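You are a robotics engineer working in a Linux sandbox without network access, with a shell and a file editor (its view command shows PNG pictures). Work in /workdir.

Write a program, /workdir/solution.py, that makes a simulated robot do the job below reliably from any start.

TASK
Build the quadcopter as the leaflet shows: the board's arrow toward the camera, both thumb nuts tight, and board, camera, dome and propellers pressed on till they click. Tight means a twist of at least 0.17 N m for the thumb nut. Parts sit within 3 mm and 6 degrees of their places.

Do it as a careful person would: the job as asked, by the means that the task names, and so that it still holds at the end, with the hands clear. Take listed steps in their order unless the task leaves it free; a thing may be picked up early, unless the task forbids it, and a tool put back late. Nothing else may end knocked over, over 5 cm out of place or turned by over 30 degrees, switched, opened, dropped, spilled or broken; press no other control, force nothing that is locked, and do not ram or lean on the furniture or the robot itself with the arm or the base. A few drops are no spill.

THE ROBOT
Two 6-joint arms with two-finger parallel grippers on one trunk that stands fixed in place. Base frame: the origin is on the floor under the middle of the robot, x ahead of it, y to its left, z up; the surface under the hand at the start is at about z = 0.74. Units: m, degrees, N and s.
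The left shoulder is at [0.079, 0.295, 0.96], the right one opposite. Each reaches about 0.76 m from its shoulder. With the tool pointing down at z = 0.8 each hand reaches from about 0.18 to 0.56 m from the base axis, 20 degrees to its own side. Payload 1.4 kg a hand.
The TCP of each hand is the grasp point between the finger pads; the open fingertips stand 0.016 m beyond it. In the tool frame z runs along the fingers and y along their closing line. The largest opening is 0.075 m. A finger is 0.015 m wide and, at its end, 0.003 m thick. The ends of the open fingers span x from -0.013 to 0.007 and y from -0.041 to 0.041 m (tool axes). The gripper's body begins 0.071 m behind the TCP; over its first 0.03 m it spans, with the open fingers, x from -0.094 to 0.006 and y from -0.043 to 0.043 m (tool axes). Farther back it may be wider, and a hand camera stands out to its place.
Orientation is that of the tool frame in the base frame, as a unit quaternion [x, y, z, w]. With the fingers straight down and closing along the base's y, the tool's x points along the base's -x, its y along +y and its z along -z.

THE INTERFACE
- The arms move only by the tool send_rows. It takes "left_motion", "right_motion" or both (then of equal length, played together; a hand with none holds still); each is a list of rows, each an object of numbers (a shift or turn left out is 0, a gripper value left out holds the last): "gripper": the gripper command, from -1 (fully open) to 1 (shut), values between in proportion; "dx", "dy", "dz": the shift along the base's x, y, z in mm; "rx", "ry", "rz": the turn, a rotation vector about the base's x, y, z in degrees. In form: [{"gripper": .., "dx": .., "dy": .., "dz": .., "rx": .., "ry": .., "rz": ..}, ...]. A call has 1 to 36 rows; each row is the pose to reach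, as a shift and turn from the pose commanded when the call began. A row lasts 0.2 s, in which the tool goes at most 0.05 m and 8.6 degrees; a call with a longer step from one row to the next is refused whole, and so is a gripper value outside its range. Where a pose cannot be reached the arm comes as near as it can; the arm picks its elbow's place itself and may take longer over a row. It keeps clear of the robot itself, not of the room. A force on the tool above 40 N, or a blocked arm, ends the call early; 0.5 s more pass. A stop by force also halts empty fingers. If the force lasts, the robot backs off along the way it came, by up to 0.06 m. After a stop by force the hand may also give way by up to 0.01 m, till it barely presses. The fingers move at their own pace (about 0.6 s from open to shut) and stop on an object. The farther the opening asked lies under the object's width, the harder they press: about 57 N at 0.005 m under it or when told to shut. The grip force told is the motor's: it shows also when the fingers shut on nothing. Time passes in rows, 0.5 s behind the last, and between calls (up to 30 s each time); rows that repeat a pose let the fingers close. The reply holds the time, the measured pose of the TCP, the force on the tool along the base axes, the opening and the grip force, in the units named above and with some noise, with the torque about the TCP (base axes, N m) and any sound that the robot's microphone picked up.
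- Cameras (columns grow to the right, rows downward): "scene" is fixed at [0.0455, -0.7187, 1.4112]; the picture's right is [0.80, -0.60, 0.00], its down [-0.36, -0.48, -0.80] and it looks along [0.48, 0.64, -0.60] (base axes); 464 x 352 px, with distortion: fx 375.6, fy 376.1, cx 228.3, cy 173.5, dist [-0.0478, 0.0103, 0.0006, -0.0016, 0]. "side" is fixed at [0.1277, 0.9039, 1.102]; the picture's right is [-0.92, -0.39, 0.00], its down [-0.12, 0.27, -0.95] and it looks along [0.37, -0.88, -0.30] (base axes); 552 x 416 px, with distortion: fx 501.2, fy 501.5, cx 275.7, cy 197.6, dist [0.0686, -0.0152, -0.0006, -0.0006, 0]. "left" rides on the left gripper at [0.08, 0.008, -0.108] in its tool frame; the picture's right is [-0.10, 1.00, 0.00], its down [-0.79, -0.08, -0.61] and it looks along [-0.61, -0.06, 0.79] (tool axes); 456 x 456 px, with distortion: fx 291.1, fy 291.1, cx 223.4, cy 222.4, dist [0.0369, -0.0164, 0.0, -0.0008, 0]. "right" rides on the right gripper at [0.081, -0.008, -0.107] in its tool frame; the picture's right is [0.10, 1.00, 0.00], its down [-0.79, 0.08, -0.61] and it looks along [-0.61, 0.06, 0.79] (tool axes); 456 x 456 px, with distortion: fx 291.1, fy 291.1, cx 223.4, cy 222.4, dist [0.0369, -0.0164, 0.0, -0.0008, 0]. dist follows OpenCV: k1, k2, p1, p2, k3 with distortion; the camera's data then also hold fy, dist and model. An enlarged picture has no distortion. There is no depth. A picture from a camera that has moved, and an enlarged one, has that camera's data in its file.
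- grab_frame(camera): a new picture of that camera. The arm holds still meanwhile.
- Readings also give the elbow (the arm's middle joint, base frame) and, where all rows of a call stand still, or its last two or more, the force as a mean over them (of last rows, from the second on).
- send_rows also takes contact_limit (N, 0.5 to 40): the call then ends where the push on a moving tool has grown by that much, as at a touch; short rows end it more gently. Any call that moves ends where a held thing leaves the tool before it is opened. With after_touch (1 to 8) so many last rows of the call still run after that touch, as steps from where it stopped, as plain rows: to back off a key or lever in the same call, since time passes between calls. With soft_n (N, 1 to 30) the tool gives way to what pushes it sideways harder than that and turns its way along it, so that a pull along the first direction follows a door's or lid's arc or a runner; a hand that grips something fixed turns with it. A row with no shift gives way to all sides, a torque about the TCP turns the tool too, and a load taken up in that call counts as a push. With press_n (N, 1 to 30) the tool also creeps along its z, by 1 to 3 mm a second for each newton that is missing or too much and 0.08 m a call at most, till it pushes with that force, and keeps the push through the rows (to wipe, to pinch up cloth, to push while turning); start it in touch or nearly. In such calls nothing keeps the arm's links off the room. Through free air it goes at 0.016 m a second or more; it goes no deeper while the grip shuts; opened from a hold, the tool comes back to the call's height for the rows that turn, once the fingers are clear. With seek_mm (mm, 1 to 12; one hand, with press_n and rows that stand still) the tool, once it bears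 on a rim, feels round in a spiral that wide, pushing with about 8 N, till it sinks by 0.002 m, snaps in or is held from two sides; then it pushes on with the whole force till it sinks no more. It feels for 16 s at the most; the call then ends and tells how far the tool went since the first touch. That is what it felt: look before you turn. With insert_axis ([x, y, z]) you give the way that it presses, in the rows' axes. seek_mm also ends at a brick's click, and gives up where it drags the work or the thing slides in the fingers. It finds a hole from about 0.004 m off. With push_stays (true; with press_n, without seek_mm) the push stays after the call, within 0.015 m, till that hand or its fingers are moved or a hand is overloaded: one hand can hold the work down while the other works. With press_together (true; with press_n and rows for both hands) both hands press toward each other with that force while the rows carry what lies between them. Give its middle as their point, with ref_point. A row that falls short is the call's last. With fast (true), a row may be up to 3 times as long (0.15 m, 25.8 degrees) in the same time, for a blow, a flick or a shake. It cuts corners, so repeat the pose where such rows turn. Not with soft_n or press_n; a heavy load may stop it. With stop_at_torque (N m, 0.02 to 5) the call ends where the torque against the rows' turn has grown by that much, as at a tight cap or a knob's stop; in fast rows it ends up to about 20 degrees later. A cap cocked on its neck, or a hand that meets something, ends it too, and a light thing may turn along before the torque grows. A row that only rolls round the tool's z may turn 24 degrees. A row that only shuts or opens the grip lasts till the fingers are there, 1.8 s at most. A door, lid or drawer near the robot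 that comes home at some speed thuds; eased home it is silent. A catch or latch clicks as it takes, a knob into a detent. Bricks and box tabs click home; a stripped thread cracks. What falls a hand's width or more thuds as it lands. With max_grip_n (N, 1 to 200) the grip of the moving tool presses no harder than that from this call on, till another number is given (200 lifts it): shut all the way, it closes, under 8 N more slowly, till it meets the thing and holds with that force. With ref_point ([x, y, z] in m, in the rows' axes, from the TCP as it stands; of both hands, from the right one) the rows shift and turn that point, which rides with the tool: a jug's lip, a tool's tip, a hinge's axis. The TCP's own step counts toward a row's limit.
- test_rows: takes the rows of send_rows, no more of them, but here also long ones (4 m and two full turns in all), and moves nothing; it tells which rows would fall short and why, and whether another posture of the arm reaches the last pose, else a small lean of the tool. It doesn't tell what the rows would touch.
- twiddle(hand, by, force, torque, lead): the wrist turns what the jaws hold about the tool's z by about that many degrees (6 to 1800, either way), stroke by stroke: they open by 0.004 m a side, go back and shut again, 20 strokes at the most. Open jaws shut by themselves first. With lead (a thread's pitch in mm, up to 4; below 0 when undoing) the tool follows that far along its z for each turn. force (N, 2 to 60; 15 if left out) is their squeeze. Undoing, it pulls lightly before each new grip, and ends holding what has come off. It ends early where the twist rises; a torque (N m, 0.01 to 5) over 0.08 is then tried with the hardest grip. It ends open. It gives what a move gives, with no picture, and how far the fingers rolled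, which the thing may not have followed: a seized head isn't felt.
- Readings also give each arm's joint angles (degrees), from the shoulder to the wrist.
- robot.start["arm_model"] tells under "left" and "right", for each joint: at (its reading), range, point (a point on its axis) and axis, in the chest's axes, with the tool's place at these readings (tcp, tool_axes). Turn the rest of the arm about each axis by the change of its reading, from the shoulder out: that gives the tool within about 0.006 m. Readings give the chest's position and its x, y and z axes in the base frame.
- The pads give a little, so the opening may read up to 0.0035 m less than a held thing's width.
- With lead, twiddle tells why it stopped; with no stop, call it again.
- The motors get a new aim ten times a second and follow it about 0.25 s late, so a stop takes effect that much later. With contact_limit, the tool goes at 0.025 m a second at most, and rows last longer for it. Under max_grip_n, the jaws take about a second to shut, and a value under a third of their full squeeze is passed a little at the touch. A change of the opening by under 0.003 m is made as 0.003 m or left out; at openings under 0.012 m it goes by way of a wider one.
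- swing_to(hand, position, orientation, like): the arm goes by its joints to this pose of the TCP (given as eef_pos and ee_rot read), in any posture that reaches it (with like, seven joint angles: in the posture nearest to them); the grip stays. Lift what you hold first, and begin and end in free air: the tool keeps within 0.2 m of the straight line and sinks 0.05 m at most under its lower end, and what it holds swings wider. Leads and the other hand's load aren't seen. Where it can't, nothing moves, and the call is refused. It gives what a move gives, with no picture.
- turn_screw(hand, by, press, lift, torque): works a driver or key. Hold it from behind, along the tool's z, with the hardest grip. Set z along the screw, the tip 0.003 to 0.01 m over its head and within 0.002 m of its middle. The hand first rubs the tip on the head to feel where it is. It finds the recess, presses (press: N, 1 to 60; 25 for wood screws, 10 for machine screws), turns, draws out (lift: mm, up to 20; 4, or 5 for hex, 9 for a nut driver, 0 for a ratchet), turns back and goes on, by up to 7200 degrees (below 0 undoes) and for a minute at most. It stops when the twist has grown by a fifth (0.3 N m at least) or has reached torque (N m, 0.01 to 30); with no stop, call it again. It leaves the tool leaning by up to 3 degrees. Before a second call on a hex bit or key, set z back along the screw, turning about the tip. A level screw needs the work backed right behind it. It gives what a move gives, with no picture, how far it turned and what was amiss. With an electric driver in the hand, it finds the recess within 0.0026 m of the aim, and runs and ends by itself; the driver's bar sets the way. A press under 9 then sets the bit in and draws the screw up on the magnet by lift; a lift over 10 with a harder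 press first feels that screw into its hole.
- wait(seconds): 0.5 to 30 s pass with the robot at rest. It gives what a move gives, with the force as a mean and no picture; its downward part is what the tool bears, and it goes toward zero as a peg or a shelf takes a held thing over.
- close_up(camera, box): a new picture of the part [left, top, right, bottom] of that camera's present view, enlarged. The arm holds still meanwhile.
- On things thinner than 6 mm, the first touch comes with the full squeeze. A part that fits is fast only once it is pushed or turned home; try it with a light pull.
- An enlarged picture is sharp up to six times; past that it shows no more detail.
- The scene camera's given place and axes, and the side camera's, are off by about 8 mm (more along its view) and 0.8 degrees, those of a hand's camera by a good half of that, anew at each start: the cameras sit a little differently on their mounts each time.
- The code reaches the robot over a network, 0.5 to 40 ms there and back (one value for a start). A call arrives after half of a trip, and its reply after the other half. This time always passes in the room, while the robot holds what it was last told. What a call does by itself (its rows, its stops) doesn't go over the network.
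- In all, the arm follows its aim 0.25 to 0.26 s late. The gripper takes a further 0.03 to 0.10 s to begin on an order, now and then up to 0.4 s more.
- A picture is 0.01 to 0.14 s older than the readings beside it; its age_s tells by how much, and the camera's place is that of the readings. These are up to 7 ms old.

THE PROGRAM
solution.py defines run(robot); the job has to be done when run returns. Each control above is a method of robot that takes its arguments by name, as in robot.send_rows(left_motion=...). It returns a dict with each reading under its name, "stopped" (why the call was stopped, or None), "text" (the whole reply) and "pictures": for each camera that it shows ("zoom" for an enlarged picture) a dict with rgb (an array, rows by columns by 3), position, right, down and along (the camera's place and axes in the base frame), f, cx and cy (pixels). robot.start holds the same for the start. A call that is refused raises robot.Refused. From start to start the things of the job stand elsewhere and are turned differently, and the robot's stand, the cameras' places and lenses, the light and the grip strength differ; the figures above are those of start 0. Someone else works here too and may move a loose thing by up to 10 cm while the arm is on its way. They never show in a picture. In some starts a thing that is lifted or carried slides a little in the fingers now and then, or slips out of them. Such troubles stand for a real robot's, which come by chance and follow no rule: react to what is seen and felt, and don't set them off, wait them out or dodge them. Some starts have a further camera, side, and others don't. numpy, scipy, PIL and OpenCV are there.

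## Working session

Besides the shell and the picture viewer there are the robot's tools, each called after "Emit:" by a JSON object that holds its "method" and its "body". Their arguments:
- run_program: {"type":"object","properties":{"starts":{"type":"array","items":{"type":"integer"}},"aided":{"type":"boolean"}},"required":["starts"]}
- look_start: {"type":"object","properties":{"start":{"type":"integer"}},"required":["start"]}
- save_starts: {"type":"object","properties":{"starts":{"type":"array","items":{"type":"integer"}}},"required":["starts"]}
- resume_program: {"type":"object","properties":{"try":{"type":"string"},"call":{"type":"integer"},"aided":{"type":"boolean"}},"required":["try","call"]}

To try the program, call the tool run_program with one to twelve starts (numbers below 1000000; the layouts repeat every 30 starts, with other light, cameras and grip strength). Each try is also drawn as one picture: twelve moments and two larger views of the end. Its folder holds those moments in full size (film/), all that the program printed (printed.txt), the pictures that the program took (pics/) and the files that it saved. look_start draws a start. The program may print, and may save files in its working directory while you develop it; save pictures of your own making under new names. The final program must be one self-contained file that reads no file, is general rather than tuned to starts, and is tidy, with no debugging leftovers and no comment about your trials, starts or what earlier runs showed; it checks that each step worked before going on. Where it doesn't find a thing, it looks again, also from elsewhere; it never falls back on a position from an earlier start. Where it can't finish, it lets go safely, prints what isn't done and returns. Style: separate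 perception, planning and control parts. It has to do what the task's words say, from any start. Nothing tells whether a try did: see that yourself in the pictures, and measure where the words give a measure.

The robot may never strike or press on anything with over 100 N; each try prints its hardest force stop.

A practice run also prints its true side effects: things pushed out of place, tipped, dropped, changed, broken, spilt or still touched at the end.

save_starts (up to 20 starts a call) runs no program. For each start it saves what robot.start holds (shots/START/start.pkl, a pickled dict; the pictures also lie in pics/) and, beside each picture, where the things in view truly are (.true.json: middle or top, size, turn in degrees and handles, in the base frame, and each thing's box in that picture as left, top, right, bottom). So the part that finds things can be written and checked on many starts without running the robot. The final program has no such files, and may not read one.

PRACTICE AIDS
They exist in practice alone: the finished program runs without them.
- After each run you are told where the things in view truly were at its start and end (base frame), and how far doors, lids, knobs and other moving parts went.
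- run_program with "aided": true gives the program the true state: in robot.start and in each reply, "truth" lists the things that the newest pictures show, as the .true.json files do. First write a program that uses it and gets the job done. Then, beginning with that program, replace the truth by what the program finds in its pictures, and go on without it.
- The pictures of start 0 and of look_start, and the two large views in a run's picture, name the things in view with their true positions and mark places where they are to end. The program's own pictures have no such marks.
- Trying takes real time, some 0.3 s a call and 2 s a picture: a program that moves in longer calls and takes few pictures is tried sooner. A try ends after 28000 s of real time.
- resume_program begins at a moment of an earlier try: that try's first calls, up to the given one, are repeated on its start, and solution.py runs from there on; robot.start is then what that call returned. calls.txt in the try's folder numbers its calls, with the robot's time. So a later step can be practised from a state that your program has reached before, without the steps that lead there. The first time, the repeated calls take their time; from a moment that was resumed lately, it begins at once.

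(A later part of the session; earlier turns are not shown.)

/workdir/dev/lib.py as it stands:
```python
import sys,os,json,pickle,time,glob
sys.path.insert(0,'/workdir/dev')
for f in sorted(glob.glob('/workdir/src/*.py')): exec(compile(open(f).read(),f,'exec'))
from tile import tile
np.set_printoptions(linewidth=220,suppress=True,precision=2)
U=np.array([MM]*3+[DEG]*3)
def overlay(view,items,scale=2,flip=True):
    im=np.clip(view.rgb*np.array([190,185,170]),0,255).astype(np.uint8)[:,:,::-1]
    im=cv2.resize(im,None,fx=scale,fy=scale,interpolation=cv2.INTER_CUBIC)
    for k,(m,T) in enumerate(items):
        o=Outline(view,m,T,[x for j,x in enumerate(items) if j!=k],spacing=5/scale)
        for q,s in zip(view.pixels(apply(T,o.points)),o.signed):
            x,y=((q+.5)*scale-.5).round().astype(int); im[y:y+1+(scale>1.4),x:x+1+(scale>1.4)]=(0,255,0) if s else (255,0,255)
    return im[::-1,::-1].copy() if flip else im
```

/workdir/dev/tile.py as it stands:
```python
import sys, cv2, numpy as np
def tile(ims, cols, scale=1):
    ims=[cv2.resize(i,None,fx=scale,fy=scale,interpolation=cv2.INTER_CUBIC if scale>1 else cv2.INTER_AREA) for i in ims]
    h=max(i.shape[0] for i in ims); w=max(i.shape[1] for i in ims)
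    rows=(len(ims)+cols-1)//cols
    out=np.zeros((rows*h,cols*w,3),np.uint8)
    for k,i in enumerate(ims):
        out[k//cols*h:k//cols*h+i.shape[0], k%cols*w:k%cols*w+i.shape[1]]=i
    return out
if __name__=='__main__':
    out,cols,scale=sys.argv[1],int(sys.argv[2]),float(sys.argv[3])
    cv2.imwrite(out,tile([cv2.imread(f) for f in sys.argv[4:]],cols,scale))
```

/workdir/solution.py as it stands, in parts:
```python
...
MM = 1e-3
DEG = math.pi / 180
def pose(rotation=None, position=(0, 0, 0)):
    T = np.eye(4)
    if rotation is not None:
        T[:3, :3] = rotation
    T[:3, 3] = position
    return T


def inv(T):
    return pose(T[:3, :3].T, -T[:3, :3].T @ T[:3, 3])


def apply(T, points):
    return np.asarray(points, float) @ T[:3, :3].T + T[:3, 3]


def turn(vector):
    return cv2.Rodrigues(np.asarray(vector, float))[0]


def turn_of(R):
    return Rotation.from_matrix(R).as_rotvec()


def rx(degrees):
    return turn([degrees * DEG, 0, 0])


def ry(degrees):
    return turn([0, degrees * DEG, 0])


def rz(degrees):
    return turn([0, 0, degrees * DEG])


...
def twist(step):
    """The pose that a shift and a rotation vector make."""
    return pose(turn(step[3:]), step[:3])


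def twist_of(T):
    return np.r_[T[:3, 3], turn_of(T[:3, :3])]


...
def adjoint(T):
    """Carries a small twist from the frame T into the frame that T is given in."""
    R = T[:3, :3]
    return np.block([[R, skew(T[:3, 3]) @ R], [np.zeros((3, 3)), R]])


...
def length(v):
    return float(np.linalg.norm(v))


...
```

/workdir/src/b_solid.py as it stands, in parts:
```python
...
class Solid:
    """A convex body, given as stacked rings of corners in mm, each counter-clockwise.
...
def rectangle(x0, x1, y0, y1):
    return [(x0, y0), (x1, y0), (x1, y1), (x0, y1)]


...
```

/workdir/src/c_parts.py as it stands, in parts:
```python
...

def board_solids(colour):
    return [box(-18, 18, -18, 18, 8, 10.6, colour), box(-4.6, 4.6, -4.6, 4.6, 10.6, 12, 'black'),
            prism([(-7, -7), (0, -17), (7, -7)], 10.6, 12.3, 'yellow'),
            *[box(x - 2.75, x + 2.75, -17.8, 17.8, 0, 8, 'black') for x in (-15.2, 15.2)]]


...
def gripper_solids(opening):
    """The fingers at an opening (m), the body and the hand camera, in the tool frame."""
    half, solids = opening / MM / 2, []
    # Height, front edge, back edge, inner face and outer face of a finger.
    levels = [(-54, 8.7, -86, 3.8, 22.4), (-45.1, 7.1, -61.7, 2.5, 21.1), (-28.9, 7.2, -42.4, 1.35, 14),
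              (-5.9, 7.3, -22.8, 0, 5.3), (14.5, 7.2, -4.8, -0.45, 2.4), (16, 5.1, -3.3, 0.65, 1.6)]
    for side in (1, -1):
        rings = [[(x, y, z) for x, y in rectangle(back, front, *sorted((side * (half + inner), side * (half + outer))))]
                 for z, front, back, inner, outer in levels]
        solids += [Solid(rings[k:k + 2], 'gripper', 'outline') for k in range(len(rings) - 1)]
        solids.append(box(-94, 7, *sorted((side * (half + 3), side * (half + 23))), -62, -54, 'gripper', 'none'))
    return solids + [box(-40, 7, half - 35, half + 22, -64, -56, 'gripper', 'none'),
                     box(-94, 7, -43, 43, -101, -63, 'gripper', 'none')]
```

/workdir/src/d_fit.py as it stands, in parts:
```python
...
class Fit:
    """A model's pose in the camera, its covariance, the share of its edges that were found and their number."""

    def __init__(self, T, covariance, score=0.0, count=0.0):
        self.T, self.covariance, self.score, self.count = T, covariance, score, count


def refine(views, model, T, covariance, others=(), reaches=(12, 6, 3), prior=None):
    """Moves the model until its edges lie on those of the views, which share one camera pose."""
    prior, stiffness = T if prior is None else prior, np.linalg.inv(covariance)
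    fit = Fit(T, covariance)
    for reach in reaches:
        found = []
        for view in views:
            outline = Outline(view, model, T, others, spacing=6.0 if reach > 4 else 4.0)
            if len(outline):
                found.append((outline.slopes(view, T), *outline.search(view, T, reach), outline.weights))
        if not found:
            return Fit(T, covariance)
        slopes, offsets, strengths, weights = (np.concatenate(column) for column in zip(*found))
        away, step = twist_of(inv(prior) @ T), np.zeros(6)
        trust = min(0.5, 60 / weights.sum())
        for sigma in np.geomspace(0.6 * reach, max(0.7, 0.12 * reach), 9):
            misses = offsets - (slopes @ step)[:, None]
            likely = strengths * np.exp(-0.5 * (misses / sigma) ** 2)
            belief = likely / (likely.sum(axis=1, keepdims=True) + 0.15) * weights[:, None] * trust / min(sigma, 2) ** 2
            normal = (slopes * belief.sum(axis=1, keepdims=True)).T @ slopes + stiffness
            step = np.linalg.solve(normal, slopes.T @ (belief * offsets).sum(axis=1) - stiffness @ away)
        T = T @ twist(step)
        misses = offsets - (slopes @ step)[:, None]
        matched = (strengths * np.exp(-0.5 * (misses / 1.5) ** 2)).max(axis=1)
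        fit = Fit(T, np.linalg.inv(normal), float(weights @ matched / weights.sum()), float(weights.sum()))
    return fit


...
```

View /workdir/v/a.png

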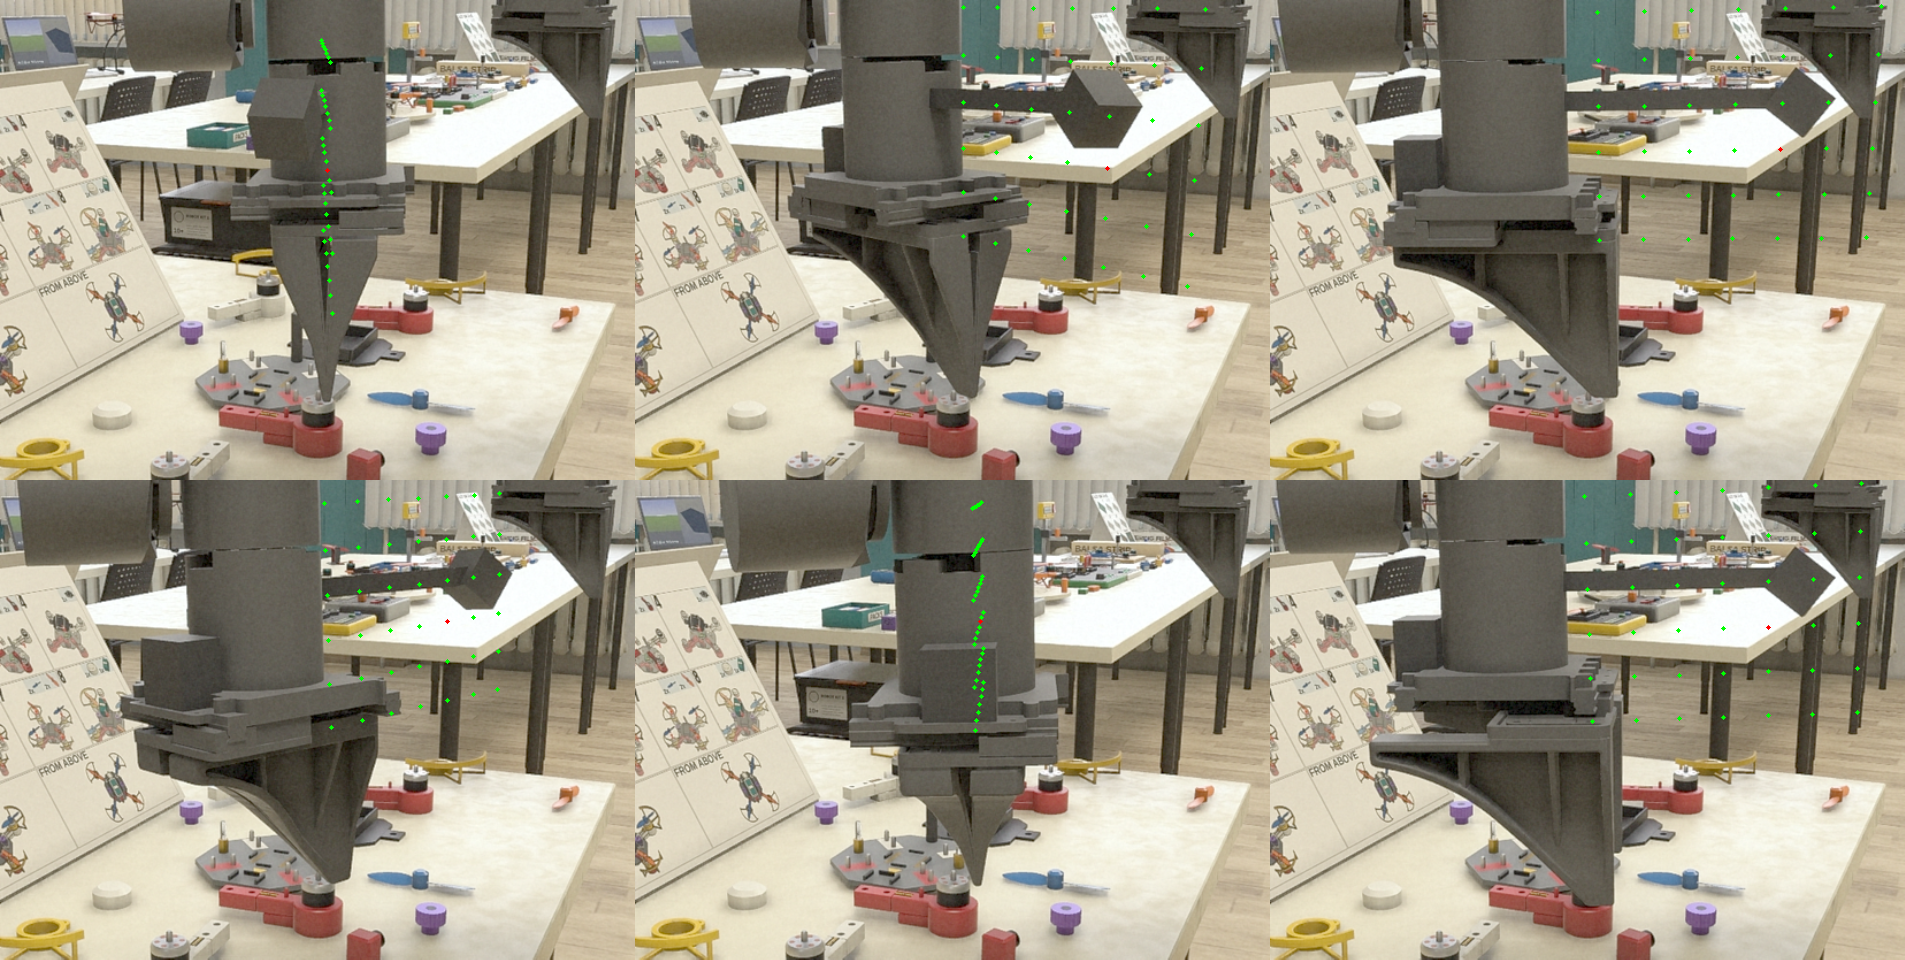

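```bash
cd /workdir
python3 - <<'EOF'
import re
p='/workdir/src/c_parts.py'; s=open(p).read()
s=s.replace("""    return solids + [box(-40, 7, half - 35, half + 22, -64, -56, 'gripper', 'none'),
                     box(-94, 7, -43, 43, -101, -63, 'gripper', 'none')]
""","""    return solids + [box(-40, 7, half - 35, half + 22, -64, -56, 'gripper', 'none'),
                     box(-94, 7, -43, 43, -101, -63, 'gripper', 'none')]
""").replace("The fingers at an opening (m), the body and the hand camera, in the tool frame.","The fingers at an opening (m) and the body behind them, in the tool frame.")
s=s.replace("""            *[box(x - 2.75, x + 2.75, -17.8, 17.8, 0, 8, 'black') for x in (-15.2, 15.2)]]""","""            rail, rail.turned(180)]""").replace("""def board_solids(colour):
""","""def board_solids(colour):
    rail = Solid([[(x, y, z) for x, y in rectangle(12.4, 17.9 - d, d - 17.9, 17.9 - d)]
                  for d, z in ((RAILCH, 0), (0, RAILZ), (0, 8))], 'black')
""")
open(p,'w').write(s.replace('RAILCH','2').replace('RAILZ','3'))
p='/workdir/src/d_fit.py'; s=open(p).read()
s=s.replace('''    """A model's pose in the camera, its covariance, the share of its edges that were found and their number."""

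    def __init__(self, T, covariance, score=0.0, count=0.0):
        self.T, self.covariance, self.score, self.count = T, covariance, score, count
''','''    """A model's pose in the camera, the share of its edges that were found there, and their number.

    What the picture alone says is kept as the curvature (information) and the slope (pull) of its log-likelihood.
    """

    def __init__(self, T, score=0.0, count=0.0, information=np.zeros((6, 6)), pull=np.zeros(6)):
        self.T, self.score, self.count, self.information, self.pull = T, score, count, information, pull
''')
s=s.replace("fit = Fit(T, covariance)\n","fit = Fit(T)\n").replace("return Fit(T, covariance)","return Fit(T)")
s=s.replace("fit = Fit(T, np.linalg.inv(normal), float(weights @ matched / weights.sum()), float(weights.sum()))","fit = Fit(T, float(weights @ matched / weights.sum()), float(weights.sum()), normal - stiffness,\n                  stiffness @ (away + step))")
open(p,'w').write(s)
EOF
cat > src/e_kin.py <<'EOF'
# ======================================================================================
# Perception: where the arms truly are
# ======================================================================================

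HANDS = ('left', 'right')
TABLE = 0.74
DOWN = np.diag([-1.0, 1.0, -1.0])


def aimed(position, heading, tilt=0.0):
    """A tool pose with the camera behind the fingers as seen along heading, and the fingers tilted that way."""
    return pose(rz(heading) @ ry(-tilt) @ DOWN, position)


def raised(T, height):
    return pose(None, (0, 0, height)) @ T


class Linkage:
    """One arm as yaw, shoulder, elbow, wrist pitch, wrist lean and roll, all in degrees."""

    def __init__(self, model, chest):
        points, tcp = np.array(model['point']) + chest, np.array(model['tcp']) + chest
        axes, at = np.array(model['tool_axes']), model['at']
        self.foot = np.r_[points[0, :2], points[1, 2]]
        self.inset = length(points[1, :2] - points[0, :2])
        self.upper, self.fore = length(points[3] - points[1]), length(points[4] - points[3])
        self.crook = at[1] + at[3] - math.degrees(math.acos((points[4, 2] - points[3, 2]) / self.fore))
        self.neck = length(np.cross(points[5] - points[4], model['axis'][5]))
        wrist = points[5] + np.dot(points[4] - points[5], model['axis'][5]) * np.array(model['axis'][5])
        self.wrist = axes @ (wrist - tcp) * (1, 0, 1)

    def frames(self, q):
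        """The pose of the TCP, and a point and the axis of each joint."""
        R = rz(q[0])
        p = self.foot + R[:, 0] * self.inset
        joints = [(self.foot, R[:, 2])]
        for angle, link in ((q[1], self.upper), (q[1] + q[2] - self.crook, self.fore), (q[1] + q[2] + q[3], self.neck)):
            joints.append((p, R[:, 1]))
            p = p + (R @ ry(angle))[:, 2] * link
        R = R @ ry(q[1] + q[2] + q[3])
        joints.append((p, R[:, 0]))
        R = R @ rx(q[4])
        joints.append((p, R[:, 2]))
        R = R @ rz(q[5])
        return pose(R, p - R @ self.wrist), np.array(joints)

    def solve(self, T):
        """Joint angles for a pose of the TCP, or for an array of poses; out of reach the elbow is straight."""
        R = T[..., :3, :3]
        wrist = T[..., :3, 3] + R @ self.wrist - self.foot
        yaw = np.arctan2(wrist[..., 1], wrist[..., 0])
        c, s = np.cos(yaw)[..., None], np.sin(yaw)[..., None]
        ahead, across = c * R[..., 0, :] + s * R[..., 1, :], c * R[..., 1, :] - s * R[..., 0, :]
        pitch = np.arctan2(ahead[..., 2], R[..., 2, 2]) % (2 * math.pi)
        out = np.hypot(wrist[..., 0], wrist[..., 1]) - self.inset - self.neck * np.sin(pitch)
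        up = wrist[..., 2] - self.neck * np.cos(pitch)
        cosine = np.clip((out ** 2 + up ** 2 - self.upper ** 2 - self.fore ** 2) / (2 * self.upper * self.fore), -1, 1)
        bend = np.arccos(cosine)
        shoulder = np.arctan2(out, up) - np.arctan2(self.fore * np.sin(bend), self.upper + self.fore * cosine)
        elbow = bend + self.crook * DEG
        lean, roll = -np.arcsin(np.clip(across[..., 2], -1, 1)), np.arctan2(across[..., 0], across[..., 1])
        return np.degrees(np.stack([yaw, shoulder, elbow, pitch - shoulder - elbow, lean, roll], axis=-1))

    def loads(self, q):
        """Gravity's torque on each joint (N m)."""
        T, joints = self.frames(q)
        masses = [(joints[2, 0], 1.0, 1), (joints[3, 0], 0.8, 2), (joints[4, 0], 0.4, 3),
                  (apply(T, (-0.03, 0, -0.1)), 0.9, 5)]
        torques = np.zeros(6)
        for centre, mass, last in masses:
            levers, axes = centre - joints[:last + 1, 0], joints[:last + 1, 1]
            torques[:last + 1] += 9.81 * mass * (levers[:, 0] * axes[:, 1] - levers[:, 1] * axes[:, 0])
        return torques


class Gauge:
    """Maps between an arm's readings and its true pose, given an estimate of its errors.

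    The errors are: its foot's pose, the zeros of five joints, the sag of four, the tool's pose, and the passing play.
    """

    FOOT, ZEROS, SAG, TOOL, PLAY = slice(0, 6), slice(6, 11), slice(11, 15), slice(15, 21), slice(21, 27)
    USUAL = np.r_[np.zeros(11), np.array([0.03, 0.05, 0.37, 1.05]) * DEG, np.zeros(12)]
    DOUBT = np.r_[np.array([12, 12, 7]) * MM, np.array([1, 1, 1, 1, 1, 3, 3, 3, 0.05, 0.07, 0.15, 0.3]) * DEG,
                  np.full(3, 1.5 * MM), np.full(3, 0.5 * DEG), np.full(3, 0.5 * MM), np.full(3, 0.1 * DEG)]

    def __init__(self, linkage):
        self.linkage, self.error = linkage, self.USUAL.copy()

    def _ends(self):
        foot = pose(None, self.linkage.foot)
        return foot @ twist(self.error[self.FOOT]) @ inv(foot), twist(self.error[self.TOOL] + self.error[self.PLAY])

    def _sag(self, loads):
        return np.r_[0, self.error[self.SAG] * loads[1:5], 0] / DEG

    def _zeros(self):
        return np.r_[0, self.error[self.ZEROS]] / DEG

    def truly(self, q):
        """The true pose at the read joint angles, and its twist (tool frame) for each error."""
        loads, (foot, tool) = self.linkage.loads(q), self._ends()
        T, joints = self.linkage.frames(q + self._zeros() + self._sag(loads))
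        turns = np.c_[np.cross(joints[:, 1], T[:3, 3] - joints[:, 0]) @ T[:3, :3], joints[:, 1] @ T[:3, :3]].T
        slopes = np.hstack([adjoint(inv(T) @ pose(None, self.linkage.foot)), turns[:, 1:], turns[:, 1:5] * loads[1:5],
                            np.eye(6), np.eye(6)])
        return foot @ T @ tool, slopes

    def _solve(self, T):
        foot, tool = self._ends()
        return self.linkage.solve(inv(foot) @ T @ inv(tool))

    def joints(self, T):
        """The joint angles to be read when the tool truly is at T."""
        q = self._solve(T) - self._zeros()
        return q - self._sag(self.linkage.loads(q))

    def margin(self, T):
        """Degrees left to the nearest joint limit at each pose, with a nearly straight elbow counted as one."""
        true = self._solve(T)
        q = true - self._zeros()
        return np.min([np.minimum(true[..., 2], q[..., 2]) - self.linkage.crook - 10, 168 - q[..., 2], q[..., 1] + 35,
                       86 - np.abs(q[..., 3]), 75 - np.abs(q[..., 4]), 115 - np.abs(q[..., 5])], axis=0)
EOF
cat > src/i_hand.py <<'EOF'
# ======================================================================================
# Control: moving one hand
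# ======================================================================================

WIDE = 0.075


def camera_pose(picture):
    u, _, vt = np.linalg.svd(np.array([picture['right'], picture['down'], picture['along']], float).T)
    return pose(u @ vt, picture['position'])


class Hand:
    """Moves one tool through true poses, allowing for the arm's errors and for its joints' friction."""

    def __init__(self, robot, name):
        self.robot, self.name, self.side = robot, name, 1 if name == 'left' else -1
        self.linkage = Linkage(robot.start['arm_model'][name], np.array(robot.start['chest position']))
        self.gauge = Gauge(self.linkage)
        self.friction, self.bias = np.array([0.15, 0.34, 0.15, 0.15, 0.2, 0.22]), np.zeros(6)
        self.held, self.grip, self.moves = None, None, 0
        self._note(robot.start)
        self.command, self.in_step = self.read, False
        self.told_mount = inv(self.read) @ camera_pose(robot.start['pictures'][name])
        self.mount, self.white = self.told_mount, None

    def _note(self, reply):
        self.reply, self.opening = reply, reply[self.name + '_width']
        self.read = pose(Rotation.from_quat(reply[self.name + '_ee_rot']).as_matrix(), reply[self.name + '_eef_pos'])
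        return reply

    @property
    def angles(self):
        return self.linkage.solve(self.read)

    @property
    def T(self):
        return self.gauge.truly(self.angles)[0]

    def picture(self, box=None):
        """A picture of this hand's camera, enlarged if a box is given; it also tells the pose as read."""
        if box is None:
            picture = self._note(self.robot.grab_frame(camera=self.name))['pictures'][self.name]
        else:
            picture = self.robot.close_up(camera=self.name, box=box)['pictures']['zoom']
        self.read = camera_pose(picture) @ inv(self.told_mount)
        return picture

    def _rows(self, commands, step):
        """Splits a path of commanded poses into steps that are short enough."""
        before = self.command
        for T in commands:
            shift, swing = T[:3, 3] - before[:3, 3], turn_of(T[:3, :3] @ before[:3, :3].T)
            n = max(1, math.ceil(length(shift) / step), math.ceil(length(swing) / (8.3 * DEG)))
            yield from (pose(turn(swing * k / n) @ before[:3, :3], before[:3, 3] + shift * k / n)
                        for k in range(1, n + 1))
            before = T

    def _send(self, commands, opening=None, **options):
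        rows = []
        for T in commands:
            values = np.r_[(T[:3, 3] - self.command[:3, 3]) / MM, turn_of(T[:3, :3] @ self.command[:3, :3].T) / DEG]
            rows.append(dict(zip(('dx', 'dy', 'dz', 'rx', 'ry', 'rz'), values.round(3).tolist())))
            if opening is not None:
                rows[-1]['gripper'] = float(np.clip(1 - 2 * opening / WIDE, -1, 1))
        reply = self._note(self.robot.send_rows(**{self.name + '_motion': rows}, **options))
        self.moves += 1
        self.command = commands[-1]
        if reply['stopped'] or 'press_n' in options:
            self.command, self.in_step = self.read, False
        return reply

    def get_in_step(self):
        """Makes the commanded pose a known one again; for free air only."""
        if not self.in_step:
            T = self.read
            self._note(self.robot.swing_to(hand=self.name, position=T[:3, 3].tolist(),
                                           orientation=Rotation.from_matrix(T[:3, :3]).as_quat().tolist(),
                                           like=self.reply[self.name + '_joint angles']))
            self.command, self.in_step, self.moves = T, True, self.moves + 1

    def follow(self, poses, step=0.045, opening=None, free=True, **options):
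        """Goes through true poses, by at most step a row; false if the move was stopped."""
        before, lead, commands = self.angles, np.zeros(6), []
        for T in poses:
            q = self.gauge.joints(T)
            lead = np.clip(lead + (q - before) / 0.15, -1, 1)
            commands.append(self.linkage.frames(q + self.bias + lead * self.friction)[0])
            before = q
        rows = list(self._rows(commands, step))
        while rows:
            turned = [length(turn_of(T[:3, :3] @ self.command[:3, :3].T)) > 160 * DEG for T in rows[:36]]
            n = turned.index(True) if any(turned) else len(turned)
            if self._send(rows[:n], opening, **options)['stopped']:
                return False
            rows = rows[n:]
        if free and self.in_step:
            miss = np.clip(before - self.angles, -0.4, 0.4)
            self.bias = np.clip(self.bias + 0.15 * miss, -1.5, 1.5)
            self.friction = np.clip(self.friction + 0.1 * miss * lead, 0.03, 1.0)
        return True

    def line(self, goal, step=0.03, **options):
        """Goes to a pose along a straight line."""
        start = self.T
        shift, swing = goal[:3, 3] - start[:3, 3], turn_of(goal[:3, :3] @ start[:3, :3].T)
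        n = max(1, math.ceil(length(shift) / step))
        return self.follow([pose(turn(swing * k / n) @ start[:3, :3], start[:3, 3] + shift * k / n)
                            for k in range(1, n + 1)], **options)

    def sweep(self, goal):
        """Poses on the way to a goal, as the joints would go there."""
        start, end = self.angles, self.gauge.joints(goal)
        poses = [self.gauge.truly(start + (end - start) * s)[0] for s in np.linspace(0, 1, 5)]
        n = 4 * max(max(length(b[:3, 3] - a[:3, 3]) / 0.043, length(turn_of(b[:3, :3] @ a[:3, :3].T)) / (7.6 * DEG))
                    for a, b in zip(poses, poses[1:]))
        return [self.gauge.truly(start + (end - start) * s)[0] for s in np.linspace(0, 1, math.ceil(n) + 2)[1:]]

    def set_opening(self, opening):
        return self._send([self.command], opening)
EOF
cat > dev/mk.sh <<'EOF'
#!/bin/bash
# usage: mk.sh tail.py ...  -> solution.py
cd /workdir; python3 - "$@" <<'PY'
import sys,glob
parts=[open(f).read().strip('\n') for f in sorted(glob.glob('src/*.py'))+sys.argv[1:]]
open('solution.py','w').write('\n\n\n'.join(parts)+'\n')
compile(open('solution.py').read(),'s','exec')
PY
EOF
chmod +x dev/mk.sh
cat > dev/x_survey.py <<'EOF'
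import pickle
STATIONS=[(0.27,0.42,0.97,15,0),(0.47,0.43,0.94,10,8),(0.46,0.16,0.94,-15,8),(0.28,0.12,0.97,-15,0),(0.33,0.2,0.93,-95,0)]
def run(robot):
    H={h:Hand(robot,h) for h in HANDS}; log=[]
    def go(h,i):
        x,y,z,a,t=STATIONS[i]; T=aimed((x,y*h.side,z),a*h.side,t); h.get_in_step(); ok=h.follow(h.sweep(T))
        e=twist_of(inv(T)@h.T)
        if not ok or length(e[:3])>.006: print(h.name,i,ok,(e[:3]/MM).round(1),h.reply['text'][:300])
        log.append(dict(kind='move',h=h.name,e=e))
    for h in H.values(): go(h,0)
    for h in H.values():
        for i in range(5):
            if i: go(h,i)
            log.append(dict(kind='frame',h=h.name,i=i,p=h.picture(),r=h.reply))
            if i==1:
                log.append(dict(kind='fingers',h=h.name,p=h.picture([108,130,348,370]),w=h.opening))
                h.set_opening(.02); log.append(dict(kind='fingers',h=h.name,p=h.picture([148,150,308,310]),w=h.opening)); h.set_opening(WIDE)
        go(h,0)
    pickle.dump((robot.start,log),open('log.pkl','wb'))
EOF
dev/mk.sh dev/x_survey.py
```

```text
(no output)
```

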